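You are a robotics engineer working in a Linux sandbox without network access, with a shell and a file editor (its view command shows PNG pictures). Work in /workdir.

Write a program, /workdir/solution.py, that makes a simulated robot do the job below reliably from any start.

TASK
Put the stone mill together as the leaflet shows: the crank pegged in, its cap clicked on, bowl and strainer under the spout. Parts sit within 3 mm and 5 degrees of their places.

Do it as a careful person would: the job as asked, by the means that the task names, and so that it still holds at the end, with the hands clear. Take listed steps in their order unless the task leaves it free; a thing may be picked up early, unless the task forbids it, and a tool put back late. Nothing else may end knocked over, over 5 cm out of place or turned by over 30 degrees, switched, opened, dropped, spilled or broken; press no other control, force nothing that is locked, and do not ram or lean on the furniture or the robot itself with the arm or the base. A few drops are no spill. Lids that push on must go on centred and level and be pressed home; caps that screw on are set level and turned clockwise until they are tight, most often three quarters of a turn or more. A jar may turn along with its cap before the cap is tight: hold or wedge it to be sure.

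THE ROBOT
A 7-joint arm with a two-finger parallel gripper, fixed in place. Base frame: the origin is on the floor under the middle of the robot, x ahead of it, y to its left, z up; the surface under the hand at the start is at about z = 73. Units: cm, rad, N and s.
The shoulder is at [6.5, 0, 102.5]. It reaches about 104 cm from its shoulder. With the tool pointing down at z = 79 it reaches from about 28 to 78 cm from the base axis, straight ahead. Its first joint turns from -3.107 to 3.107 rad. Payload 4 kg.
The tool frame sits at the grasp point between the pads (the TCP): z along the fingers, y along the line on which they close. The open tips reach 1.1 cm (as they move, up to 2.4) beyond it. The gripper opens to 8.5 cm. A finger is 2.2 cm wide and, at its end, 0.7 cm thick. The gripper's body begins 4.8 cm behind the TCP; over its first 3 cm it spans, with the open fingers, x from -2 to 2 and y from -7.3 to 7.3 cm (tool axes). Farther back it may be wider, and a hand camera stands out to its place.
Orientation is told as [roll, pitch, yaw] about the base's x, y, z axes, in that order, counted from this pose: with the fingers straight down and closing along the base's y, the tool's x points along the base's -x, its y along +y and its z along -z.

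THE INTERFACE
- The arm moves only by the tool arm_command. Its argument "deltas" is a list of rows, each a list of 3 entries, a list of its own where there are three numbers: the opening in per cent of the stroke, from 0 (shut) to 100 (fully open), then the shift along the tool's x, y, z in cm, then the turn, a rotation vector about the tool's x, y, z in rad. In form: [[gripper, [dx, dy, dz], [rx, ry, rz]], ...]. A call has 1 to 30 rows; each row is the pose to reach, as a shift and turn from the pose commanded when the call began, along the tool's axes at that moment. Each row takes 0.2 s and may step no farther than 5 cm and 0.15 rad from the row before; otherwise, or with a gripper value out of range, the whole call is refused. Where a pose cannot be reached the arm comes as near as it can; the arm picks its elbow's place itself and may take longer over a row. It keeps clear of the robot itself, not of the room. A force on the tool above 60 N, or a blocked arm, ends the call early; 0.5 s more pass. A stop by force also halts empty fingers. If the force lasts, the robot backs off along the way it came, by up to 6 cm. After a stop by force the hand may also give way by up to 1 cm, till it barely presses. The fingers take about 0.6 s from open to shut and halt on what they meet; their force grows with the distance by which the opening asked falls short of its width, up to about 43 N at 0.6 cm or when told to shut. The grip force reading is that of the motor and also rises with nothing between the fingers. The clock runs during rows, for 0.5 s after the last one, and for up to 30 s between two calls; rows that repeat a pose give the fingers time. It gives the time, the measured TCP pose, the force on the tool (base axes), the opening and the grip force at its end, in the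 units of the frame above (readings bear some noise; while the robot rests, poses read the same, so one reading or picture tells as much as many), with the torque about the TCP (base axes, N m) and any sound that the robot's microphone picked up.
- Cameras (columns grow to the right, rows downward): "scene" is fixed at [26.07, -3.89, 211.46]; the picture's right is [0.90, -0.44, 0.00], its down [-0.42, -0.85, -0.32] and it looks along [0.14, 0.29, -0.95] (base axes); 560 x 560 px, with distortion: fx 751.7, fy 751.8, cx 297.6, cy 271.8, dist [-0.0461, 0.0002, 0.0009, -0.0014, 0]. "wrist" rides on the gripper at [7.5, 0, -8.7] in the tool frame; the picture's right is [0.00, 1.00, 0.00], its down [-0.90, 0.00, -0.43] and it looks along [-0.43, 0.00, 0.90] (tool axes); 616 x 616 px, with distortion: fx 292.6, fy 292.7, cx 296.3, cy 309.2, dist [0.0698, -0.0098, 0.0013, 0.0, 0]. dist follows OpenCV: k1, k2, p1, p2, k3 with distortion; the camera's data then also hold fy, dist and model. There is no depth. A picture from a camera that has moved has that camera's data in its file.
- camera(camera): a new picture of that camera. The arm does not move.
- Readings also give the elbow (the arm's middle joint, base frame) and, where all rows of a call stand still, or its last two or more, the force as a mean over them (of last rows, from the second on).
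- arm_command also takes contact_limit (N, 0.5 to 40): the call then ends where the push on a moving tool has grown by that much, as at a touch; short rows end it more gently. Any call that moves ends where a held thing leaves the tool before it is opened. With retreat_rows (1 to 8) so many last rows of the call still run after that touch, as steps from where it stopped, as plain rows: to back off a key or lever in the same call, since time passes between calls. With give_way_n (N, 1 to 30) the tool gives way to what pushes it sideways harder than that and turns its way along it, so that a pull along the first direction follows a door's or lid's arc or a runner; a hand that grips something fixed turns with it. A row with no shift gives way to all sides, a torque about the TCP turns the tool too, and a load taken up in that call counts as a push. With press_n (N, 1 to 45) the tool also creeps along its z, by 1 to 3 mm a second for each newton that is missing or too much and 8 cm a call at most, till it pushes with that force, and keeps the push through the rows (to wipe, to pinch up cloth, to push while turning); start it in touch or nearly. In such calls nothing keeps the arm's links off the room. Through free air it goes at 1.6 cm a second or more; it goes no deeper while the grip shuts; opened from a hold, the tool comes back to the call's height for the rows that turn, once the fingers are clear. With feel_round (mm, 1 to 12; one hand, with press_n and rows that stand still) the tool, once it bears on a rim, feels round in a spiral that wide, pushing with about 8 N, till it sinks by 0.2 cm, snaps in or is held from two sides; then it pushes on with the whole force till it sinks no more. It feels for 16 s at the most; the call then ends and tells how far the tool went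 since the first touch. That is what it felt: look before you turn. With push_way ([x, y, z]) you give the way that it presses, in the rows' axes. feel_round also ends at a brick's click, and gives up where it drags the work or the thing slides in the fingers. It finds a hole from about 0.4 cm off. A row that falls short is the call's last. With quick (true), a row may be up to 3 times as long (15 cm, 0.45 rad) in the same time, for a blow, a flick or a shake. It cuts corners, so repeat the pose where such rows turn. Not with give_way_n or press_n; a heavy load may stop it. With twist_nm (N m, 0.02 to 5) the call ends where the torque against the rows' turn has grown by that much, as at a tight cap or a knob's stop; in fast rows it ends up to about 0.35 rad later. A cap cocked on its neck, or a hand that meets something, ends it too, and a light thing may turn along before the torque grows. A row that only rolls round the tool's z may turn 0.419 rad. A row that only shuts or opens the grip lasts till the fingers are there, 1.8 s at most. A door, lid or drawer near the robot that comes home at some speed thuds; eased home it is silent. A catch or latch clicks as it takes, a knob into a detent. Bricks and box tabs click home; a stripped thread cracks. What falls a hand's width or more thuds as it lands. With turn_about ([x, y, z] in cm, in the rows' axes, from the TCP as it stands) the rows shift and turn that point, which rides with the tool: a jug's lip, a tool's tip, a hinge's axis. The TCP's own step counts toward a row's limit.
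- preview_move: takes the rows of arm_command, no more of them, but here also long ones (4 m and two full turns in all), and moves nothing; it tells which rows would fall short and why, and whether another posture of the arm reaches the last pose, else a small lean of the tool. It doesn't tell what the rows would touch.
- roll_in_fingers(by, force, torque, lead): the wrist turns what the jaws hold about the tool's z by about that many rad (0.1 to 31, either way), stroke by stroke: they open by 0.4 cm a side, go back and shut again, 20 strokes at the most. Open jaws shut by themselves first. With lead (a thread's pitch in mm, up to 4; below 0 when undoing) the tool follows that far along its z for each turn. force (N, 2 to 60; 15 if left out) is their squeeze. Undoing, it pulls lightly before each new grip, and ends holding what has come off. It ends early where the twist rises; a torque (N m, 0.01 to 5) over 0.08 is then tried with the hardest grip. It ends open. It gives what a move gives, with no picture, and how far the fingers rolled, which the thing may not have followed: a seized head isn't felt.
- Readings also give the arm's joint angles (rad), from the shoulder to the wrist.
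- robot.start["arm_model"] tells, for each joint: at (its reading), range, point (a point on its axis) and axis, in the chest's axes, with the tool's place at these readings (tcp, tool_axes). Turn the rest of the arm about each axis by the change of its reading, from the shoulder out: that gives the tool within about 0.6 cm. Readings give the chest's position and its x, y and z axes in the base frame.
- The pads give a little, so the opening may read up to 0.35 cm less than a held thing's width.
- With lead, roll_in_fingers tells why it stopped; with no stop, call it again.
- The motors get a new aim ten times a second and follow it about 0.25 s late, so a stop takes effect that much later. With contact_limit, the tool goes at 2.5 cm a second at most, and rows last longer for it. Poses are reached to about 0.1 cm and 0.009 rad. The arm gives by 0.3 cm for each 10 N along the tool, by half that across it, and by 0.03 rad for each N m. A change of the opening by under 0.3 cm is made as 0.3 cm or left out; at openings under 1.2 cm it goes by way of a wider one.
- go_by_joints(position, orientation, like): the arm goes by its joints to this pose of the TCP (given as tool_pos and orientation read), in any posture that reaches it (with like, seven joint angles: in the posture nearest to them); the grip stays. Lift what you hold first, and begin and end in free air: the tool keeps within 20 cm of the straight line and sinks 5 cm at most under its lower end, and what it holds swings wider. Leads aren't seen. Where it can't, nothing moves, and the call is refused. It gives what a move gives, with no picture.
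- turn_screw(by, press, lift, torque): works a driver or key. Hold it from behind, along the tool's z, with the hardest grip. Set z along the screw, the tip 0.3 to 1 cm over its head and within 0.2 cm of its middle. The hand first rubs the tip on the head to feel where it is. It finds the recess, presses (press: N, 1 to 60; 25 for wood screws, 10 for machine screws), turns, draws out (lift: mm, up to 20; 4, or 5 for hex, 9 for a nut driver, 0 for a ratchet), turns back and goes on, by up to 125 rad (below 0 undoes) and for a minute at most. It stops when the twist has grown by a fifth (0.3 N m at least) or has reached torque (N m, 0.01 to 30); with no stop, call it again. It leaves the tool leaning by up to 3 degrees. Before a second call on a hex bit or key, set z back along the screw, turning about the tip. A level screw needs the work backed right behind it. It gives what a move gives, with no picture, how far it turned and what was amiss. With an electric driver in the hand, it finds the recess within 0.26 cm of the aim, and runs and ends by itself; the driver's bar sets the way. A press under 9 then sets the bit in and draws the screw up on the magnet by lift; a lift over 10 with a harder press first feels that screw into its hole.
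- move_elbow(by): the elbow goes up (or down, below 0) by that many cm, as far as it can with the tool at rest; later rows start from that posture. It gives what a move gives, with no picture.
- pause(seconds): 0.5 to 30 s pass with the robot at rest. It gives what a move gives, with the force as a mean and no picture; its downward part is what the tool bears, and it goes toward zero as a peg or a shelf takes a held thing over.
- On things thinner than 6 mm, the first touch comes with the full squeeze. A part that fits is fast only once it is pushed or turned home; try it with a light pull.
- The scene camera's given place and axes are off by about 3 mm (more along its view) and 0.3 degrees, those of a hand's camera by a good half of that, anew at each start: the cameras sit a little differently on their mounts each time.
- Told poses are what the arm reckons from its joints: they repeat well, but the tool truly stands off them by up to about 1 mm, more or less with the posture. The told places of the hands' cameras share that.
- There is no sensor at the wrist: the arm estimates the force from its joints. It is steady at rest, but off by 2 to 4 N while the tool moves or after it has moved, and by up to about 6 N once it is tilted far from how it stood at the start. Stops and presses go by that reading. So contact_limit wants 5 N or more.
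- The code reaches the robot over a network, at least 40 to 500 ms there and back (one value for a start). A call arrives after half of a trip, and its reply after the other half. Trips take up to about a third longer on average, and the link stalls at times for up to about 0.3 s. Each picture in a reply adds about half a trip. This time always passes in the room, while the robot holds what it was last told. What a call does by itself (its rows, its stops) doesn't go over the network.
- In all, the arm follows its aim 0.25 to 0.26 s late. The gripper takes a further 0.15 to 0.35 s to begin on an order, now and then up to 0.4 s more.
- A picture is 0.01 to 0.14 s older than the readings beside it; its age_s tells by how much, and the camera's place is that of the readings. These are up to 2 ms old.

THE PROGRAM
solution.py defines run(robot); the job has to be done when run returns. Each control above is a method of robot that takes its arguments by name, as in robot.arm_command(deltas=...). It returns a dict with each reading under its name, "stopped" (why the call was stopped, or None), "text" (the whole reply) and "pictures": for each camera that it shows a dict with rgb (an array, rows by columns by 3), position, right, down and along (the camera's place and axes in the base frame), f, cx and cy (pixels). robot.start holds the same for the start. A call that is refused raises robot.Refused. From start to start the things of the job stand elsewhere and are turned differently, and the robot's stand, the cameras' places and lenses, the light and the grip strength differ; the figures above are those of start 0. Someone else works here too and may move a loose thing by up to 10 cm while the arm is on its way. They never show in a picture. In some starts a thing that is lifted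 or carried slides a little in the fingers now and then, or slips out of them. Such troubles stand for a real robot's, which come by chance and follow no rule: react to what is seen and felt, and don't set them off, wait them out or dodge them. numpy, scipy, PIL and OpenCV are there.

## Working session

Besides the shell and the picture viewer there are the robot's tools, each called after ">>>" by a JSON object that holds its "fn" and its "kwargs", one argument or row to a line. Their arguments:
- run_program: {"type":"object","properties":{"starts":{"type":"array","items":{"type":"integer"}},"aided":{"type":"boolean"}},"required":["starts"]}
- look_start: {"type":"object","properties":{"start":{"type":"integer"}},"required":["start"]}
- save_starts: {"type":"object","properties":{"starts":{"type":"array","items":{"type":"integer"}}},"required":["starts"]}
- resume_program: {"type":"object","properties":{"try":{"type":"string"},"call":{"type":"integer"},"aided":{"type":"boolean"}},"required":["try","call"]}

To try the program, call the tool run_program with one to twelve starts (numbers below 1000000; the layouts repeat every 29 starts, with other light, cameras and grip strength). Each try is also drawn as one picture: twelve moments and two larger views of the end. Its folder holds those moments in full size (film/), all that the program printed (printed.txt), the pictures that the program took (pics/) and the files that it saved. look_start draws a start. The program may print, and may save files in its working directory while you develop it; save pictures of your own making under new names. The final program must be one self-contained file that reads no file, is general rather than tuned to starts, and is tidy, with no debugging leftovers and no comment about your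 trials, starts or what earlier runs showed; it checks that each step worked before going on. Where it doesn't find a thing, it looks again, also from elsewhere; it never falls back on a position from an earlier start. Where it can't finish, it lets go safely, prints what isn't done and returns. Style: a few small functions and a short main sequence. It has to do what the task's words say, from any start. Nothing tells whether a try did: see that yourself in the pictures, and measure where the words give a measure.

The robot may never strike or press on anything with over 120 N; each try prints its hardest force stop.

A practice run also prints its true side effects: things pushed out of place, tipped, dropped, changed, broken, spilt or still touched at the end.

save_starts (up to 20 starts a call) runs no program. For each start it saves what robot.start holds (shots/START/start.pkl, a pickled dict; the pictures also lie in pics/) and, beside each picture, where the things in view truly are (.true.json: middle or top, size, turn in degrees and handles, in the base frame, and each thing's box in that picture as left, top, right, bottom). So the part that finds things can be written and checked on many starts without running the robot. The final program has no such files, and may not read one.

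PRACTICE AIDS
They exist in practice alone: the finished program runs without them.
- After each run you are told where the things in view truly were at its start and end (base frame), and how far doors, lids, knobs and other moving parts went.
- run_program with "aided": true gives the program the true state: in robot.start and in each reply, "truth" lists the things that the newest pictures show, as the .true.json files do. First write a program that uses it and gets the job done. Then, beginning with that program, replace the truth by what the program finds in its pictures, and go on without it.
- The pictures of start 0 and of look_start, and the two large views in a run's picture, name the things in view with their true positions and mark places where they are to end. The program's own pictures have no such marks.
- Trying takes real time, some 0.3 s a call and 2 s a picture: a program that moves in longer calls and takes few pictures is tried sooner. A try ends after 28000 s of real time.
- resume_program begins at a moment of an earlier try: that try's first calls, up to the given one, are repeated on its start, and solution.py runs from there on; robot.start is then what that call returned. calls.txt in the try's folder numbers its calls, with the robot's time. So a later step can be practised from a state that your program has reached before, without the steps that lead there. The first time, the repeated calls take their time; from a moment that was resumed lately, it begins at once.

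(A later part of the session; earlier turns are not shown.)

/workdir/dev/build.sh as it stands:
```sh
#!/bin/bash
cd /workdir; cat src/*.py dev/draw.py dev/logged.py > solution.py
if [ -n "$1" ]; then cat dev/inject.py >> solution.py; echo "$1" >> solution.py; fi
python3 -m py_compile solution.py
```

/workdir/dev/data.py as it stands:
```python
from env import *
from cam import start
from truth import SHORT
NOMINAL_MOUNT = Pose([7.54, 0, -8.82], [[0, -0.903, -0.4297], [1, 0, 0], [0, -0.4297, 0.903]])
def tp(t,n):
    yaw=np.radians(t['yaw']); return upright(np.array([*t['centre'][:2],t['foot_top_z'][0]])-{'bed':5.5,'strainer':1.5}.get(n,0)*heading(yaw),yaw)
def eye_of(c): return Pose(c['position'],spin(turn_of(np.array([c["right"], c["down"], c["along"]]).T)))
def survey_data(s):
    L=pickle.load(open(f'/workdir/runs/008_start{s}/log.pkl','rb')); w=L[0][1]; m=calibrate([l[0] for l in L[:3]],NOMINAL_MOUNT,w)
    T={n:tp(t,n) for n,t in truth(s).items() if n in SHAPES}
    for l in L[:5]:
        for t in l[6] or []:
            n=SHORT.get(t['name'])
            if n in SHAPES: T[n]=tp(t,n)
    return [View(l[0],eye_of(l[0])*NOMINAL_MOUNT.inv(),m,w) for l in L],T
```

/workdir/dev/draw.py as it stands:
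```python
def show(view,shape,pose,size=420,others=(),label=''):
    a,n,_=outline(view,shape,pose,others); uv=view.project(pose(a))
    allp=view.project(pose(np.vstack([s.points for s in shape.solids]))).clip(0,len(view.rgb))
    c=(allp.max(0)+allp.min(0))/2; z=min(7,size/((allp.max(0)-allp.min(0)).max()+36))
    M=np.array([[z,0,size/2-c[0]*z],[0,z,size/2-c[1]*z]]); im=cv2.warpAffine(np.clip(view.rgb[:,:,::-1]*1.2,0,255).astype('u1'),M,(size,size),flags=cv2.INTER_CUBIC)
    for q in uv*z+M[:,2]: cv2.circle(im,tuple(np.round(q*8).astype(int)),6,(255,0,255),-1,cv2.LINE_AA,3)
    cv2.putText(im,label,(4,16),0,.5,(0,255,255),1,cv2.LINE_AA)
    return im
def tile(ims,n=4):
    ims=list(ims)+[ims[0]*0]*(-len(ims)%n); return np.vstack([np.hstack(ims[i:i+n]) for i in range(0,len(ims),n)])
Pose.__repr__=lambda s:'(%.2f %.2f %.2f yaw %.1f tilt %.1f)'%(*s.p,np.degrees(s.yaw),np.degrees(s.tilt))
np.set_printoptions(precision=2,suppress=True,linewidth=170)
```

```bash
cd /workdir && cat src/g_steps.py
```

```text
# ---------------------------------------------------------------- looking round

def travel(arm, bench, goal, name=None):
    """Goes to the goal over everything, with the named part in the fingers if there is one."""
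    points = list(gripper_points(round(arm.width if arm.held else arm.opening, 1)))
    if arm.held:
        points.append(arm.held(corners(name)[::3]))
    relief = bench.relief(without=name if arm.held else None)
    if not arm.follow(route(bench, relief, arm.pose, goal, np.vstack(points), 1.2 if name == "stone" else 3.0)):
        raise Trouble("the arm was stopped on its way")
    arm.raise_elbow()


def overhead(arm, bench, azimuth, radius, z):
    """The tool pose in which the wrist camera looks straight down from about this place."""
    spot = SHOULDER * X + np.clip(radius, 32, 72) * heading(azimuth) + UP * z
    along = bench.table.R @ Y * np.sign(bench.table.inv()(spot)[1])
    spot -= along * max(0, 17 - bench.inboard(spot))
    tool = hand([0, 0, 0], to_polar(Pose(spot))[1], np.radians(25))
    tool += spot - tool(arm.mount.p)
    return tool + UP * max(0, bench.relief().sunk(tool(np.vstack(gripper_points(OPEN))), 2.0) + 5)


def look_from(arm, bench, places, name=None):
    views = []
    for place in places:
        travel(arm, bench, overhead(arm, bench, *place), name)
        views.append(arm.look())
    return views


def survey_places(bench, round_number):
    """Camera places over the whole work area; they differ from round to round."""
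    turn, out = 0.2 * np.sin(2 * round_number), 6 * (round_number % 3)
    return [(bench.azimuth + turn + aside, radius + out, 117) for aside, radius in
            ((0.6, 36), (0, 36), (-0.6, 36), (-0.35, 58), (0.3, 58))]


def survey(arm, bench):
    """Finds the table, the wrist camera's true place and every thing of the job."""
    eye = eye_of(arm.robot.start["pictures"]["scene"])
    bench.azimuth = to_polar(eye * Pose(UP * (TABLE - eye.p[2]) / eye.R[2, 2]))[1] + 0.1
    places, shots = survey_places(bench, 0), []
    with suppress(arm.robot.Refused):
        arm.swing(overhead(arm, bench, *places[0]))
    for place in places[:3]:
        travel(arm, bench, overhead(arm, bench, *place))
        shots.append((arm.picture(), arm.pose))
    arm.mount = calibrate([picture for picture, _ in shots], arm.mount, arm.width)
    views = [View(picture, tool, arm.mount, arm.width) for picture, tool in shots]
    bench.table, bench.half_length = find_table(views)
    views += look_from(arm, bench, places[3:])
    rounds = iter(range(1, 4))
    for name in ("bed", "block", "strainer", "stone", "bowl", "hopper", "crank", "spindle",
                 "grip", "bush", "cap", "peg", "pin"):
        while (match := detect(bench, views, name)).score < FOUND:
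            number = next(rounds, None)
            if number is None:
                raise Failure("the %s was not found" % name)
            views += look_from(arm, bench, survey_places(bench, number))
        bench.poses[name] = match.pose
    bench.site = bench.poses["bed"]
    bench.ground = map_clutter(bench, views)


def search(arm, bench, name, holding=None):
    """Finds a thing again: round where it last was, then ever more widely. Returns the views taken."""
    near, views = bench.poses[name](middle(name)), []
    radius, azimuth = to_polar(Pose(near))[:2]
    rounds = [[(azimuth + aside / radius, radius + out, TABLE + 37) for aside, out in ((-8, -10), (0, 2), (8, -10))]]
    for number, places in enumerate(rounds + [survey_places(bench, k) for k in range(3)]):
        views += look_from(arm, bench, places, holding)
        match = detect(bench, views, name, *((near, 22) if number == 0 else ()))
        if name in PART and (placed := in_place(bench, views, PART[name])).score > max(match.score, LIKELY):
            match = placed
        if match.score > (LIKELY if number == 0 else FOUND):
            bench.move(name, match.pose)
            return views
    raise Failure("the %s was not found again" % name)


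# ---------------------------------------------------------------- measuring at close range

# How far each part of the mill may be shifted and turned from its seat.
PLAY = {"bed": [0.15, 0.15, 0.06, 0.001, 0.001, 0.005], "stone": [0.12, 0.12, 0.005, 0.001, 0.001, 0.05],
        "crank": [0.15, 0.15, 0.02, 0.005, 0.005, 0.02], "spindle": [0.05, 0.05, 0.03, 0.01, 0.01, 0],
        "bush": [0.07, 0.07, 0.03, 0, 0, 0], "bowl": [0.15, 0.15, 0.03, 0, 0, 0]}


def measure_mill(bench, views, name):
    """Measures the bed and each part on it up to the named one. Tells whether that one was seen."""
    if name != "bed":
        measure_mill(bench, views, PART[name].parent)
    starts = [bench.site if name == "bed" else bench.place_of(PART[name])]
    if name == "stone":
        last, centred = bench.poses[name], starts[0].p
        starts = [upright(p, last.yaw) for p in ([*last.p[:2], centred[2]], centred)]
    reaches = (4, 3, 2, 2) if name == "bed" else (8, 5, 3, 2, 2)
    match = best_of(judge(views, name, start, bench.solids(without=name), PLAY[name], reaches) for start in starts)
    bench.move(name, match.pose if match.score > FOUND else starts[0])
    return match.score > FOUND


def measure_held(arm, bench, view, part):
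    """Measures how the part sits in the fingers, where it may have slid."""
    pads = view.tool(UP * (tip_reach(part.width) - 1))
    x, y, z = view.tool.R.T

    def attempt(shift, turn):
        pose = (view.tool * arm.held).turned(turn * y, pads) + shift
        slack = [np.r_[move, 0, 0, 0] for move in (0.15 * x, 0.05 * y, 0.15 * z)]
        slack += [np.r_[np.cross(axis, pose.p - pads), axis] for axis in (0.01 * x, 0.04 * y, 0.01 * z)]
        return judge([view], part.name, pose, bench.solids(without=part.name), slack)

    match = attempt(0 * z, 0)
    if match.score < LIKELY:
        slid = best_of(attempt(along * z + across * x, turn) for along, across, turn in
                       ((0.5, 0, 0), (1, 0, 0), (-0.5, 0, 0), (0, 0.5, 0), (0, -0.5, 0),
                        (0, 0, 0.15), (0, 0, -0.15), (0.3, 0, 0.3), (0.3, 0, -0.3)))
        match = slid if slid.score > match.score + 0.05 else match
    if match.score > FOUND / 2:
        arm.held = view.tool.inv() * match.pose
    bench.poses[part.name] = view.tool * arm.held
    return match.score > FOUND / 2


def in_place(bench, views, part):
    """Fits a part in its place, which it may fall short of."""
    measure_mill(bench, views, part.parent)
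    place = bench.place_of(part)
    way = place.R @ part.way
    slack = [np.r_[move, 0, 0, 0] for move in (0.08 * X, 0.08 * Y, 0.04 * UP, 0.3 * way)]
    slack += [np.r_[0, 0, 0, turn] for turn in (0.01 * X, 0.01 * Y, 0.03 * UP)]
    return first_or_best((judge(views, part.name, place + shift, bench.solids(without=part.name), slack)
                          for shift in [0 * way, -0.6 * way, *ring(0.2, 0, count=4)]), CERTAIN)


def misfit(bench, part):
    """How far a part is short of its place, beside it, and tilted or turned from it."""
    pose, place = bench.poses[part.name], bench.place_of(part)
    offs = [place.inv() * each for each in equivalents(part.name, pose, flips=True)]
    off = min(offs, key=lambda each: each.tilt)
    angle = off.tilt if part.name in ROUND else np.linalg.norm(turn_of(off.R))
    return -off.p @ part.way, np.linalg.norm(np.cross(off.p, part.way)), angle


def entered(bench, part):
    short, beside, _ = misfit(bench, part)
    return short < part.depth - 0.3 and beside < 0.4 and bench.poses[part.name].R[2, 2] ** 2 > 0.98


def seated(arm, bench, part):
    if part.name == "cap":
        return arm.clicked
    short, beside, angle = misfit(bench, part)
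    return short < 0.28 and beside < 0.3 and angle < 0.075


# ---------------------------------------------------------------- handling parts

def make_plan(bench, part):
    relief = bench.relief(without=part.name)
    plan = plan_mounting(bench, relief, part)
    if part.name == "stone" and not entered(bench, part):
        lifting = overload(plan.pose * plan.grasp) + 1 if plan.pose else np.inf
        if lifting > DRAGGING + 1:
            plan = cheapest([plan._replace(cost=lifting), plan_dragging(bench, relief, part)])
    elif plan.cost == np.inf and part.waist:
        plan = plan_righting(bench, relief, part)
    if plan.cost == np.inf:
        raise Trouble("the fingers cannot get at it")
    return plan


def over(plan, name, room):
    """The plan's grasp, raised till the finger tips are this far above the part."""
    tool = plan.pose * plan.grasp
    tips = tool(gripper_points(round(plan.width, 1))[0])[:, 2].min()
    return within_reach(tool + UP * (plan.pose(corners(name))[:, 2].max() + room - tips))


def approach(arm, bench, part):
    """Hovers over the part, measures it, and returns the plan for it as it lies."""
    for _ in range(3):
        plan = make_plan(bench, part)
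        arm.opening = OPEN
        travel(arm, bench, over(plan, part.name, 2.5))
        views = [arm.look()]
        match = first_or_best((refit(bench, views, part.name, plan.pose + shift, 0.5)
                               for shift in [0 * UP, *ring(0.8, 0, count=6)]), LIKELY)
        if match.score < FOUND:
            raise Trouble("it is not where it was")
        bench.poses[part.name] = match.pose
        if apart(part.name, match.pose, plan.pose) < 0.8:
            return plan._replace(pose=match.pose)
    raise Trouble("it could not be measured")


def lower_onto(arm, plan, name, shift):
    """Brings the open fingers down round the part. Returns how far above the planned grasp they stopped."""
    goal = plan.pose * plan.grasp + shift
    arm.opening = opening_for(plan.width)
    arm.line(over(plan, name, 0.6) + shift)
    if not arm.line(goal, 0.4, contact_limit=10):
        arm.line(arm.pose + UP * 0.15)
    short = arm.pose.p[2] - goal.p[2]
    if short > (1.0 if name == "stone" else 0.5):
        raise Trouble("the fingers met something")
    return short


def take(arm, part, plan):
    """Grips the part. On the stone, the inner finger goes down the middle of the feed hole."""
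    goal, shift = plan.pose * plan.grasp, np.zeros(3)
    if part.name == "stone":
        shift = plan.pose.R @ X * np.sign(plan.grasp.p[0]) * ((opening_for(part.width) - part.width) / 2 - 0.13)
    goal += UP * lower_onto(arm, plan, part.name, shift)
    arm.opening = 0
    arm.line(goal)
    arm.grip(0)
    if abs(arm.width - plan.width) > 0.5:
        raise Trouble("the fingers did not close on it")
    arm.held = Pose([*goal.p[:2], arm.pose.p[2]], goal.R).inv() * plan.pose


def drag(arm, bench, plan):
    lower_onto(arm, plan, "stone", 0 * UP)
    arm.line(arm.pose + (plan.target + 1.4 * unit(plan.target)), 0.4, contact_limit=30)
    bench.poses["stone"] = plan.pose + plan.target
    arm.line(arm.pose + -unit(plan.target))


def release(arm, bench, part):
    """Opens the fingers and lifts them off the part."""
    if arm.held:
        bench.move(part.name, arm.pose * arm.held)
    arm.grip(arm.width + (0.4 if part.name == "stone" else 1.4))
    arm.line(within_reach(arm.pose + UP * 5))


def set_down(arm, bench, part, target):
    travel(arm, bench, target * arm.held.inv() + UP * 2, part.name)
    measure_held(arm, bench, arm.look(), part)
    goal = target * arm.held.inv()
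    arm.line(goal + UP * 0.5)
    arm.line(goal + UP * -0.25, 0.1, contact_limit=5)
    release(arm, bench, part)
    bench.poses[part.name] = target


def standing_off(bench, part, gap):
    """The shift from a part's place to where it is this far from going in. Bowl and strainer clear the spout."""
    outward = bench.poses["bed"].R @ X * (2 + gap) * (part.name in DISHES)
    return outward - bench.poses[part.parent].R @ part.way * (part.depth + gap)


def carry_to_mill(arm, bench, part):
    """Brings the held part near its place. Tells whether the mill is seen where it was."""
    place = best_place(bench, bench.relief(without=part.name), part, arm.held.inv())
    if not place.pose:
        raise Trouble("it cannot go in as it is held")
    travel(arm, bench, place.pose * arm.held.inv() + standing_off(bench, part, 2), part.name)
    bench.poses[part.name] = arm.pose * arm.held
    return measure_mill(bench, [arm.look()], "bed")


def aim(arm, bench, part):
    """Measures the held part and the mill. Returns the tool pose at which the part is in its place."""
    view = arm.look()
    if not measure_held(arm, bench, view, part):
        raise Trouble("it is not in the fingers as it should be")
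    measure_mill(bench, [view], part.parent)
    pose, place = bench.poses[part.name], bench.place_of(part)
    if part.name in ROUND + ("stone",):
        place = place * upright([0, 0, 0], (place.inv() * pose).yaw)
    return place * arm.held.inv()


def push_in(arm, bench, part, goal):
    """Pushes the held part toward its place and tells whether it got there."""
    way = bench.poses[part.parent].R @ part.way
    arm.line(goal + way * 0.3, 0.15, contact_limit=5 if part.name in DISHES else 8)
    if part.name == "crank" or part.name not in DISHES and (goal.p - arm.pose.p) @ way > 0.3:
        arm.press(way, 12)
    measure_held(arm, bench, arm.look(), part)
    return misfit(bench, part)[0] < 0.4 or seated(arm, bench, part)


def steer_stone(arm, bench):
    """Turns and shifts the held stone on its pin till it is centred, with its socket away from the spout.

    It is swayed to and fro meanwhile, so that friction does not hold it back.
    """
    for _ in range(3):
        bench.move("stone", arm.pose * arm.held)
        measure_mill(bench, [arm.look()], "stone")
        pose, place = bench.poses["stone"], bench.place_of(PART["stone"])
        arm.held = arm.pose.inv() * pose
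        angle, shift = wrap(place.yaw - pose.yaw), (place.p - pose.p) * (X + Y)
        if abs(angle) < 0.01 and np.linalg.norm(shift) < 0.08:
            return
        if abs(to_polar(arm.pose)[5] + angle) > np.pi:
            angle -= 2 * np.pi * np.sign(angle)
        turns = np.r_[np.linspace(0, angle, int(abs(angle) / 0.07) + 2), angle + 0.04 * np.sin(around(12)), angle]
        arm.follow([arm.pose.turned(UP * turn, pose.p) + shift for turn in turns])


def click_cap(arm):
    """Presses the cap ever harder until it is heard to snap on, or gives way without that."""
    start = arm.pose
    for force in (13, 17, 22, 28):
        if not arm.clicked and start.p[2] - arm.pose.p[2] < 0.6:
            arm.press(-UP, force)


def insert(arm, bench, part):
    """Carries the held part to the mill and puts it in. Where it meets a rim, it is tried a little to each side."""
    if not carry_to_mill(arm, bench, part):
        views = search(arm, bench, "bed", part.name)
        bench.site = bench.poses["bed"]
        measure_mill(bench, views, part.parent)
        carry_to_mill(arm, bench, part)
    for ahead, aside in 0.13 * np.array([(0, 0), (1, 0), (-1, 0), (0, 1), (0, -1), (2, 0), (-2, 0)]):
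        for _ in range(4):
            before, goal = arm.pose, aim(arm, bench, part)
            arm.line(within_reach(goal + standing_off(bench, part, 0.5)))
            if np.linalg.norm(arm.pose.p - before.p) < 0.2:
                break
        way = bench.poses[part.parent].R @ part.way
        goal += ahead * np.cross(way, goal.R @ Y) + aside * goal.R @ Y
        arm.line(goal + way * -(part.depth + 0.4))
        if push_in(arm, bench, part, goal):
            return
        arm.line(goal + way * -(part.depth + 1.4), 0.5)
    raise Trouble("it does not go in")


def handle(arm, bench, part):
    """Does the next thing that brings a part nearer to its place."""
    plan = approach(arm, bench, part)
    if part.name == "stone" and plan.target is not None:
        return drag(arm, bench, plan)
    take(arm, part, plan)
    if plan.target is not None:
        return set_down(arm, bench, part, plan.target)
    if entered(bench, part):
        push_in(arm, bench, part, aim(arm, bench, part))
    else:
        arm.line(within_reach(arm.pose + UP * 2.5), 0.6)
        insert(arm, bench, part)
    if part.name == "stone":
        steer_stone(arm, bench)
    if part.name == "cap":
        click_cap(arm)
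    release(arm, bench, part)
    arm.grip(OPEN)
    match = in_place(bench, [arm.look()], part)
    if match.score < FOUND:
        raise Trouble("it is not in its place")
    bench.poses[part.name] = match.pose


def let_go(arm, bench, part):
    """Frees the hand; a part that is not yet on the mill is first set down in an open place."""
    if arm.held:
        bench.poses[part.name] = arm.pose * arm.held
    if arm.held and not entered(bench, part):
        relief = bench.relief(without=part.name)
        holding = [Plan(0, None, arm.held.inv(), arm.width)]
        plan = cheapest(ways_down(bench, relief, holding, resting_poses(part.name)[:1],
                                  free_spots(bench, relief, arm.pose.p)))
        if plan.target:
            with suppress(Trouble):
                set_down(arm, bench, part, plan.target)
    release(arm, bench, part)
    arm.grip(OPEN)


def mount(arm, bench, part):
    lost = arm.clicked = False
    for _ in range(14):
        try:
            if lost and not (part.name == "cap" and arm.clicked):
                search(arm, bench, part.name)
                lost = False
            if not seated(arm, bench, part):
                handle(arm, bench, part)
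            if seated(arm, bench, part):
                return bench.mounted.add(part.name)
        except (Trouble, arm.robot.Refused) as trouble:
            print("%s: %s" % (part.name, trouble))
            let_go(arm, bench, part)
            lost = True
    raise Failure("the %s could not be put in its place" % part.name)


def centre_stone(arm, bench):
    """Work on the crank shifts and turns the stone within its play. This sets it right again."""
    for _ in range(3):
        with suppress(Trouble):
            arm.opening = OPEN
            travel(arm, bench, over(make_plan(bench, STONE_BY_RIM), "stone", 2.5))
            measure_mill(bench, [arm.look()], "stone")
            _, beside, angle = misfit(bench, STONE_BY_RIM)
            if beside < 0.1 and angle < 0.02:
                return
            take(arm, STONE_BY_RIM, make_plan(bench, STONE_BY_RIM))
            steer_stone(arm, bench)
        release(arm, bench, STONE_BY_RIM)


def run(robot):
    arm, bench = Arm(robot), Bench()
    try:
        survey(arm, bench)
        for part in PARTS:
            if part.name == "hopper":
                centre_stone(arm, bench)
            mount(arm, bench, part)
        print("The mill is put together.")
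    except (Failure, Trouble, robot.Refused) as failure:
        print("Stopped, as %s. Not done: %s." % (failure, ", ".join(p.name for p in PARTS if p.name not in bench.mounted)))
```

```bash
cd /workdir && cat dev/t10.py; echo ------; cat dev/logged.py; echo ------; cat dev/inject.py; echo -----; cat dev/lg.sh; echo ----; cat dev/verdict.py; echo ----; cat dev/snap.py; ls runs
```

```text
from data import *
for s in map(int,sys.argv[1:]):
    f='/tmp/bench%d.pkl'%s; b=Bench()
    if not os.path.exists(f):
        V,T=survey_data(s); V=V[:5]; b.table,b.half_length=find_table(V[:3]); o=[]
        for n in ("bed", "block", "strainer", "stone", "bowl", "hopper", "crank", "spindle","grip", "bush", "cap", "peg", "pin"):
            m=detect(b,V,n); b.poses[n]=m.pose
            if m.score<.7 or m.pose.tilt>.05 or n in T and apart(n,m.pose,T[n])>.4: o.append('%s %.2f tilt %.0f err %.2f'%(n,m.score,np.degrees(m.pose.tilt),apart(n,m.pose,T[n]) if n in T else -1))
        b.ground=map_clutter(b,V); pickle.dump(b.__dict__,open(f,'wb')); print(s,o)
    b.__dict__=pickle.load(open(f,'rb')); o=[]; t0=time.time()
    for part in PARTS:
        try:
            p=make_plan(b,part); o.append('%s %.1f/%.0f%s'%(part.name,p.cost,np.degrees(np.pi-(p.pose*p.grasp).tilt),'*'*(p.target is not None)))
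        except Trouble as e: o.append(part.name+' NONE')
        b.poses[part.name]=b.place_of(part); b.settle(part)
    print(s,'%.0fs'%(time.time()-t0),' '.join(o))
------


import time as _time
SHORT={'mill bed':'bed','bronze bush':'bush','pivot pin':'pin','upper millstone':'stone','crank arm':'crank','locking peg':'peg','crank spindle':'spindle','crank grip':'grip','bean hopper':'hopper','soy milk bowl':'bowl','strainer':'strainer','spindle cap':'cap','peg block':'block'}
LOG=[]; IMS=[]; TRUE={}; ARM=[]; VIEWS=[]
def note(*a): LOG.append('%5.0f '%(ARM[0].reply['time_s'] if ARM else 0)+' '.join(('%.2f'%x if isinstance(x,float) else str(x)) for x in a))
def terr(n,pose):
    t=TRUE.get(n)
    if not t or pose is None: return ''
    return 'err %s tilt %d'%(pose(middle(n))-t['centre'],t['tilt'])+(' yaw %.0f'%np.degrees(wrap(pose.yaw-np.radians(t['yaw']))) if n not in ROUND else '')
KNOWN=('time_s','tool_pos','orientation','ft_force','ft_torque','grip_width','gripper_force','joint angles','elbow','chest position','chest axes',"joints allow a turn about the tool's z of",'truth','mean force','stops so far')
_note=Arm.note
def anote(self,reply):
    ARM[:]=[self]; self.reply=reply
    odd=[re.sub(r'(\d\.\d\d)\d+',r'\1',l)[:150] for l in reply['text'].split('\n') if l and not l.startswith(KNOWN) and 'picture' not in l and '.png' not in l]
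    odd=[l.replace('the force on the tool changed by as much as was asked','contact').split('; the commanded')[0] for l in odd]
    if odd and reply['time_s']>0: note('    !',odd,'F',np.array(reply['ft_force']),'z %.1f'%reply['tool_pos'][2],'w',reply['grip_width'])
    _note(self,reply)
Arm.note=anote
class Spy:
    def __init__(s,r): s.r=r
    def __getattr__(s,k): return getattr(s.r,k)
    def camera(s,**k):
        reply=s.r.camera(**k)
        for t in reply.get('truth') or []:
            if t['name'] in SHORT: TRUE[SHORT[t['name']]]=t
        return reply
def wrapfn(name,after):
    f=globals()[name]
    def g(*a,**k):
        r=f(*a,**k); after(r,*a,**k); return r
    globals()[name]=g
def pic(view,n,pose,bench,label):
    if pose is not None: IMS.append(show(view,SHAPES[n],pose,220,bench.solids(without=n),'%s %s %.0f'%(label,n,ARM[0].reply['time_s'])))
LAST={}
wrapfn('judge',lambda r,views,n,*a,**k: LAST.__setitem__(n,max(r.score,LAST.get(n,0))))
def score(n): return 's%.2f'%LAST.pop(n,-1)
def nearest(views,pose): return min(views,key=lambda v:np.linalg.norm(v.project(pose.p)-[300,220]))
def a_detect(r,bench,views,n,*a):
    LAST.clear()
    if r.score<.6 or len(views)!=5 or r.pose.tilt>.05: note('detect',n,r.pose,r.score,terr(n,r.pose)); r.pose and pic(nearest(views,r.pose),n,r.pose,bench,'det')
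wrapfn('detect',a_detect)
def a_refit(r,bench,views,n,pose,shift):
    if len(views)==1 and shift==.5 and (r.score>.45 or LAST.get('v') is not views): LAST.clear(); LAST['v']=views; note('  hover',n,r.pose,r.score,'moved %.2f'%apart(n,pose,r.pose),terr(n,r.pose)); pic(views[0],n,r.pose,bench,'hov')
wrapfn('refit',a_refit)
wrapfn('make_plan',lambda r,bench,part: note('plan',part.name,r.cost,'lean %.0f'%np.degrees(np.pi-(r.pose*r.grasp).tilt),'target',r.target,'q',np.array(ARM[0].reply['joint angles'])))
def a_take(r,arm,part,plan): note('  took',part.name,'w',arm.width,'short %.2f'%(arm.pose.p-(plan.pose*plan.grasp).p)[2]); LAST['held']=arm.held
wrapfn('take',a_take)
def a_held(r,arm,bench,view,part):
    d=LAST.get('held',arm.held); LAST['held']=arm.held; n=part.name
    note('  held',n,score(n),'slid',arm.held(UP*part.tips)-d(UP*part.tips),np.degrees(turn_of(arm.held.R@d.R.T)).round(1),'misfit',np.array(misfit(bench,part)) if part.parent in bench.poses else '',terr(n,bench.poses[n])); pic(view,n,bench.poses[n],bench,'held')
wrapfn('measure_held',a_held)
MILL=[]
def a_mill(r,bench,view,n): MILL.append(n+' '+score(n)+(' '+terr(n,bench.poses[n]) if TRUE else ''))
wrapfn('measure_mill',a_mill)
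_aim=aim
def aim(*a):
    try: return _aim(*a)
    finally: note('    mill',' | '.join(MILL)); MILL.clear()
wrapfn('push_in',lambda r,arm,bench,part,goal: note('  pushed',part.name,r,'left %.2f'%((goal.p-arm.pose.p)@bench.poses[part.parent].R@part.way),'F',np.array(arm.reply['ft_force'])))
def a_place(r,bench,views,part):
    n=part.name; old=bench.poses[n]; bench.poses[n]=r.pose; note('  in_place',n,r.score,'misfit',np.array(misfit(bench,part)),terr(n,r.pose),' | '.join(MILL)); bench.poses[n]=old; MILL.clear(); LAST.clear(); pic(nearest(views,r.pose),n,r.pose,bench,'in')
wrapfn('in_place',a_place)
wrapfn('click_cap',lambda r,arm: note('  clicked',arm.clicked))
_raise=Arm.raise_elbow
def araise(self):
    q=self.reply['joint angles']; p=self.pose; _raise(self)
    if q is not self.reply['joint angles']: note('  elbow',np.array(q),np.array(self.reply['joint angles']),self.pose.p-p.p)
Arm.raise_elbow=araise
def rel():
    if not TRUE: return ''
    b=TRUE['bed']; y=np.radians(b['yaw']); o=upright(np.array(b['centre'])-5.5*heading(y),y).inv()
    return 'true %s y%.0f pin t%d'%(o(TRUE['stone']['centre'])[:2],np.degrees(wrap(np.radians(TRUE['stone']['yaw'])-y)),min(TRUE['pin']['tilt'],180-TRUE['pin']['tilt']))
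def a_steer(r,arm,bench): note('  steered',np.array(misfit(bench,PART['stone'])),rel(),' | '.join(MILL)); MILL.clear()
wrapfn('steer_stone',a_steer); wrapfn('centre_stone',a_steer)
import pickle as _pickle
BENCH=[]; LOOKS=[]
_binit=Bench.__init__
def binit(self): _binit(self); BENCH[:]=[self]
Bench.__init__=binit
def flat(p): return p and (p.p,p.R)
_picture=Arm.picture
def apicture(self):
    r=_picture(self); b=BENCH[0]
    LOOKS.append(dict(t=self.reply['time_s'],tool=flat(self.pose),width=self.width,held=flat(self.held),poses={n:flat(p) for n,p in b.poses.items()},seats=[p.name for p in PARTS if p.name in b.mounted],site=flat(b.site),true=dict(TRUE)))
    return r
Arm.picture=apicture
_print=print
def print(*a): note('##',*a); _print('%.0f'%ARM[0].reply['time_s'],*a)
_run=run
def run(robot):
    t0=_time.process_time()
    try: _run(Spy(robot))
    finally:
        note('cpu',_time.process_time()-t0)
        b=BENCH[0]; _pickle.dump(dict(looks=LOOKS,mount=flat(ARM[0].mount),table=flat(b.table),half=b.half_length,azimuth=b.azimuth,ground=b.ground.astype('f2'),poses={n:flat(p) for n,p in b.poses.items()}),open('looks.pkl','wb'))
        open('log.txt','w').write('\n'.join(LOG)+'\n')
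        for k in range(0,len(IMS),40): cv2.imwrite('dbg%d.png'%(k//40),tile(IMS[k:k+40],8))
------
_insert=insert
def insert(arm,bench,part):
    if part.name in DROP:
        h,lean=DROP.pop(part.name); spot=free_spots(bench,bench.relief(without=part.name),arm.pose.p)[0]
        travel(arm,bench,hand(spot+UP*(h+4),to_polar(Pose(spot))[1]+(spot[0]*7%2-1),np.radians(lean)),part.name)
        arm.grip(OPEN); bench.poses[part.name]=Pose(spot)
        raise Trouble('injected drop')
    _insert(arm,bench,part)
-----
#!/bin/bash
# lg.sh RUN T0 T1 [regex]
awk -v a=$2 -v b=$3 '$1>=a && $1<=b' /workdir/runs/$1/log.txt | grep -E "${4:-.}" | sed -E 's/ +/ /g; s/tilt 0 //g; s/yaw -?0( |$)//g; s/0\.([0-9])/.\1/g; s/stopped in row/row/; s/the tool went since the first touch/went/' | cut -c1-${W:-210}
----
from data import *
def verdict(T):
    out=[]
    P={n:tp(t,n) for n,t in T.items() if n in SHAPES}
    for part in PARTS:
        if part.name not in P or part.parent not in P: continue
        par=P[part.parent]
        if part.parent in ROUND: par=upright(par.p,P['bed'].yaw)
        off=(par*part.place).inv()*P[part.name]
        out.append('%s %s t%d'%(part.name,off.p.round(2),T[part.name]['tilt'])+('' if part.name in ROUND else ' y%.0f'%np.degrees(off.yaw)))
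    return out
if __name__=='__main__':
  for run in sys.argv[1:]:
    D=pickle.load(open(f'/workdir/runs/{run}/looks.pkl','rb'))
    print(run,' | '.join(verdict(D['looks'][-1]['true'])))
----
from data import *
def snap(run,t=None):
    """(bench, views up to time t, last look record)"""
    D=pickle.load(open(f'/workdir/runs/{run}/looks.pkl','rb')); files=sorted(glob.glob(f'/workdir/runs/{run}/pics/*_wrist.png'),key=lambda f:int(os.path.basename(f).split('_')[0]))[1:]
    L=[(l,f) for l,f in zip(D['looks'],files) if t is None or l['t']<=t+.6]
    b=Bench(); b.table=Pose(*D['table']); b.half_length=D['half']; b.azimuth=D['azimuth']; b.ground=D['ground'].astype('f4'); l=L[-1][0]
    b.poses={n:Pose(*p) for n,p in l['poses'].items()}; b.mounted|=set(l.get('seats',())); b.site=Pose(*l['site']) if 'site' in l else b.poses.get('bed')
    def view(k):
        l,f=L[k]; d=json.load(open(f[:-4]+'.json')); d['rgb']=cv2.imread(f)[:,:,::-1]
        return View(d,Pose(*l['tool']),Pose(*D['mount']),l['width'])
    return b,view,l
003_start14
004_start14
005_start16
006_start16
007_start16
008_start29
008_start30
008_start31
008_start32
008_start33
008_start34
008_start35
008_start36
008_start37
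008_start38
009_start14
010_start13
010_start16
010_start8
011_start30
011_start39
011_start41
012_start30
013_start30
014_start31
014_start32
015_start32
016_start32
017_start31
017_start34
017_start38
018_start31
018_start34
018_start38
019_start58
019_start62
019_start64
019_start65
019_start66
019_start68
020_start68
resume.py
```

```bash
cd /workdir/dev && sed -i 's/b.settle(part)/b.mounted.add(part.name)/' t10.py && rm -f /tmp/bench*.pkl && (timeout 500 python3 t10.py 29 30 31 32 33 > /tmp/a.txt 2>&1 & timeout 500 python3 t10.py 34 35 36 37 38 > /tmp/b.txt 2>&1; wait; cat /tmp/a.txt /tmp/b.txt)
```

```text
29 []
29 2s bush 0.1/0 pin 0.0/0 stone 2.9/15* crank 0.7/0 peg 0.0/0 spindle 0.0/0 grip 1.0/0 cap 0.6/0 hopper 0.0/1 bowl 0.6/9 strainer 0.3/0
30 ['hopper 0.88 tilt 25 err 1.76']
30 2s bush 0.1/0 pin 0.5/0 stone 3.4/20* crank 1.1/0 peg 0.3/0 spindle 0.5/10 grip 1.5/10 cap 1.1/10 hopper 0.9/25 bowl 0.5/9 strainer 0.4/0
31 []
31 2s bush 0.0/0 pin 0.0/0 stone 2.6/10* crank 0.5/0 peg 0.0/0 spindle 0.0/0 grip 0.4/0 cap 0.6/0 hopper 0.0/0 bowl 0.7/9 strainer 0.5/0
32 []
32 2s bush 0.5/10 pin 0.0/0 stone 3.3/15* crank 0.8/0 peg 0.2/0 spindle 0.5/0 grip 1.5/10 cap 1.1/10 hopper 0.1/0 bowl 0.6/9 strainer 0.5/0
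33 []
33 2s bush 0.0/0 pin 0.0/0 stone 7.4/20* crank 0.9/0 peg 0.0/0 spindle 0.0/0 grip 1.0/0 cap 0.6/0 hopper 0.0/1 bowl 0.5/9 strainer 0.6/0
34 []
34 2s bush 0.3/0 pin 0.4/0 stone 8.4/0 crank 3.9/30 peg 0.8/10 spindle 1.9/20 grip 2.2/30 cap 2.1/20 hopper 0.1/0 bowl 0.5/9 strainer 0.8/0
35 []
35 1s bush 0.0/0 pin 0.0/0 stone 0.0/0 crank 2.4/20 peg 0.0/0 spindle 0.0/0 grip 1.5/0 cap 0.6/0 hopper 0.0/1 bowl 0.9/9 strainer 3.3/0
36 ['bush 0.65 tilt 0 err 0.13']
36 2s bush 0.0/0 pin 0.0/0 stone 2.6/10* crank 0.4/0 peg 0.0/0 spindle 0.0/0 grip 0.5/0 cap 0.8/0 hopper 0.0/1 bowl 0.8/9 strainer 0.7/0
37 []
37 1s bush 0.0/0 pin 0.0/0 stone 2.5/0 crank 3.1/0 peg 0.0/0 spindle 0.0/0 grip 0.0/0 cap 0.6/0 hopper 0.0/0 bowl 0.5/9 strainer 1.2/10
38 ['pin 0.64 tilt 0 err 0.11']
38 2s bush 0.0/0 pin 0.0/0 stone 16.5/25* crank 0.6/0 peg 0.3/0 spindle 0.5/10 grip 1.6/10 cap 1.0/10 hopper 0.0/0 bowl 0.5/9 strainer 1.1/0
```

```bash
cd /workdir && dev/build.sh
```

```text
(no output)
```

>>> {"fn": "run_program", "kwargs": {
  "starts": [58,62,64],
  "aided": true
}}

```text
start 58: the program ran to its end; ended at 508 s after 269 calls; force stops 0; side effects: none; picture: runs/021_start58/film.png
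truly, at the start (base frame, cm): mill bed middle [49.1, 40.1, 78.9], turned -49.0 degrees; bronze bush middle [42.6, 16.1, 74.1], turned 60.0 degrees; pivot pin middle [19.8, 47.4, 75.6], turned -42.0 degrees; upper millstone middle [38.4, 63.6, 75.7], turned 175.0 degrees; crank arm middle [23.5, 26.7, 74.0], turned 156.0 degrees; locking peg middle [17.9, 34.3, 75.1], turned 3.0 degrees; crank spindle middle [26.1, 41.9, 77.7], turned -42.0 degrees; crank grip middle [38.7, 19.6, 75.5], turned -168.0 degrees; bean hopper middle [10.4, 43.1, 75.3], turned -134.0 degrees; soy milk bowl middle [69.2, 14.7, 75.1], turned -1.0 degrees; strainer middle [51.9, 10.4, 74.4], turned -148.0 degrees; spindle cap middle [47.2, 23.2, 73.7], turned 10.0 degrees; peg block middle [25.0, 42.8, 74.2], turned -42.0 degrees
truly, at the end (base frame, cm): mill bed middle [49.1, 40.1, 78.9], turned -49.0 degrees; upper millstone middle [45.5, 44.3, 87.5], turned -50.0 degrees; crank arm middle [41.3, 49.5, 87.9], turned -52.0 degrees; locking peg middle [43.3, 47.0, 89.4], turned -16.0 degrees; crank grip middle [39.4, 51.9, 91.8], turned 156.0 degrees; bean hopper middle [47.3, 42.2, 91.3], turned 178.0 degrees; soy milk bowl middle [55.0, 33.2, 76.6], turned 82.0 degrees; strainer middle [56.0, 32.0, 78.2], turned -50.0 degrees; spindle cap middle [39.3, 52.0, 95.2], turned 42.0 degrees; mill leaflet middle [78.9, 49.5, 86.3], turned -40.0 degrees; peg block middle [25.1, 42.6, 74.2], turned -42.0 degrees
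truly, parts that move: red cake box lid flap turns from 90 (shut) to 0 (open) degrees: 0 at the start, 0 to 0 on the way, 0 at the end; red cake box right lid wing turns from 90 (shut) to 0 (open) degrees: 0 at the start, 0 to 0 on the way, 0 at the end; red cake box lid turns from 90 (shut) to 0 (open) degrees: 0 at the start, 0 to 0 on the way, 0 at the end; red cake box left lid wing turns from 90 (shut) to 0 (open) degrees: 0 at the start, 0 to 0 on the way, 0 at the end
508 The mill is put together.

start 62: the program ran to its end; ended at 1248 s after 495 calls; force stops 0; side effects: none; picture: runs/021_start62/film.png
truly, at the start (base frame, cm): mill bed middle [54.6, 38.0, 78.9], turned -46.0 degrees; bronze bush middle [49.7, 19.7, 74.1], turned 58.0 degrees; pivot pin middle [31.6, 39.9, 75.6], turned -41.0 degrees; upper millstone middle [43.4, 62.7, 75.7], turned 76.0 degrees; crank arm middle [33.7, 25.9, 74.0], turned -59.0 degrees; locking peg middle [36.9, 55.7, 75.1], turned 170.0 degrees; crank spindle middle [38.0, 34.4, 77.7], turned -41.0 degrees; crank grip middle [45.1, 14.5, 75.5], turned 138.0 degrees; bean hopper middle [16.9, 42.4, 75.3], turned -23.0 degrees; soy milk bowl middle [77.6, 21.8, 75.1], turned 58.0 degrees; strainer middle [63.1, 8.3, 74.4], turned -111.0 degrees; spindle cap middle [38.8, 18.9, 73.7], turned -110.0 degrees; peg block middle [36.9, 35.3, 74.2], turned -41.0 degrees
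truly, at the end (base frame, cm): mill bed middle [54.6, 38.0, 78.9], turned -46.0 degrees; upper millstone middle [50.9, 41.8, 87.5], turned -45.0 degrees; crank arm middle [46.2, 46.6, 87.9], turned -46.0 degrees; locking peg middle [48.4, 44.3, 89.4], turned 156.0 degrees; crank spindle middle [44.1, 48.8, 91.1], turned 25.0 degrees; crank grip middle [44.1, 48.8, 91.8], turned -137.0 degrees; bean hopper middle [16.9, 42.4, 75.3], turned -23.0 degrees; soy milk bowl middle [77.6, 21.8, 75.1], turned 58.0 degrees; strainer middle [63.1, 8.3, 74.4], turned -111.0 degrees; spindle cap middle [77.7, 72.8, 74.1], turned -171.0 degrees; peg block middle [36.9, 34.9, 74.2], turned -41.0 degrees; red cake box lid flap middle [24.0, 54.2, 73.1], turned to 0.0 degrees (shut 90.0, open 0.0); red cake box lid middle [17.2, 61.0, 73.1], turned to 0.0 degrees (shut 90.0, open 0.0)
truly, parts that move: red cake box right lid wing turns from 90 (shut) to 0 (open) degrees: 0 at the start, 0 to 0 on the way, 0 at the end; red cake box lid flap turns from 90 (shut) to 0 (open) degrees: 0 at the start, 0 to 0 on the way, 0 at the end; red cake box lid turns from 90 (shut) to 0 (open) degrees: 0 at the start, 0 to 0 on the way, 0 at the end; red cake box left lid wing turns from 90 (shut) to 0 (open) degrees: 0 at the start, 0 to 0 on the way, 0 at the end; red cake box right back ear turns from 90 (shut) to 0 (open) degrees: 0 at the start, 0 to 0 on the way, 0 at the end
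383 cap: it is not in its place
422 cap: the fingers cannot get at it
507 cap: the fingers cannot get at it
571 cap: the fingers cannot get at it
627 cap: the fingers cannot get at it
682 cap: the fingers cannot get at it
736 cap: the fingers cannot get at it
827 cap: the fingers cannot get at it
885 cap: the fingers cannot get at it
938 cap: the fingers cannot get at it
1024 cap: the fingers cannot get at it
1117 cap: the fingers cannot get at it
1183 cap: the fingers cannot get at it
1232 cap: the fingers cannot get at it
1248 Stopped, as the cap could not be put in its place. Not done: cap, hopper, bowl, strainer.

start 64: the program ran to its end; ended at 1861 s after 1079 calls; force stops 0; side effects: none; picture: runs/021_start64/film.png
truly, at the start (base frame, cm): mill bed middle [61.6, 30.8, 78.9], turned -44.0 degrees; bronze bush middle [37.9, 19.9, 74.1], turned 60.0 degrees; pivot pin middle [22.2, 41.4, 75.6], turned -45.0 degrees; upper millstone middle [43.8, 53.5, 75.7], turned -44.0 degrees; crank arm middle [45.9, 43.3, 74.0], turned 46.0 degrees; locking peg middle [35.9, 45.7, 75.1], turned 155.0 degrees; crank spindle middle [28.2, 35.4, 77.7], turned -45.0 degrees; crank grip middle [48.5, 22.2, 75.5], turned -84.0 degrees; bean hopper middle [39.7, 27.3, 75.3], turned 100.0 degrees; soy milk bowl middle [80.8, 14.6, 75.1], turned -88.0 degrees; strainer middle [57.7, 1.4, 74.4], turned 7.0 degrees; spindle cap middle [59.0, 15.4, 73.7], turned -113.0 degrees
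truly, at the end (base frame, cm): mill bed middle [61.6, 30.8, 78.9], turned -44.0 degrees; upper millstone middle [57.6, 34.5, 87.5], turned -43.0 degrees; crank arm middle [55.4, 48.4, 74.3], turned 54.0 degrees; locking peg middle [55.1, 36.9, 89.4], turned 6.0 degrees; crank spindle middle [40.0, 48.1, 77.0], turned 177.0 degrees; crank grip middle [48.5, 22.2, 75.5], turned -84.0 degrees; bean hopper middle [39.7, 27.3, 75.3], turned 100.0 degrees; soy milk bowl middle [80.8, 14.6, 75.1], turned -88.0 degrees; strainer middle [57.7, 1.4, 74.4], turned 7.0 degrees; spindle cap middle [59.0, 15.4, 73.7], turned -113.0 degrees; peg block middle [27.2, 36.4, 74.2], turned -45.0 degrees; red cake box lid flap middle [20.5, 50.6, 73.1], turned to 0.0 degrees (shut 90.0, open 0.0); red cake box left lid wing middle [20.3, 63.7, 73.1], turned to 0.0 degrees (shut 90.0, open 0.0); mill leaflet middle [65.0, 61.4, 86.3], turned -47.0 degrees; red cake box lid middle [13.7, 57.5, 73.1], turned to 0.0 degrees (shut 90.0, open 0.0); yellow mooncake middle [26.1, 73.3, 74.9], turned 6.0 degrees
truly, parts that move: red cake box lid flap turns from 90 (shut) to 0 (open) degrees: 0 at the start, 0 to 0 on the way, 0 at the end; red cake box right lid wing turns from 90 (shut) to 0 (open) degrees: 0 at the start, 0 to 0 on the way, 0 at the end; red cake box lid turns from 90 (shut) to 0 (open) degrees: 0 at the start, 0 to 0 on the way, 0 at the end; red cake box left lid wing turns from 90 (shut) to 0 (open) degrees: 0 at the start, 0 to 0 on the way, 0 at the end
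313 peg: it does not go in
442 peg: it does not go in
573 peg: it does not go in
698 peg: it does not go in
827 peg: it does not go in
956 peg: it does not go in
1079 peg: it does not go in
1285 spindle: it is not in its place
1378 spindle: it is not in its place
1465 spindle: it is not in its place
1552 spindle: it is not in its place
1638 spindle: it is not in its place
1722 spindle: it is not in its place
1808 spindle: it is not in its place
1861 Stopped, as the spindle could not be put in its place. Not done: spindle, grip, cap, hopper, bowl, strainer.
```

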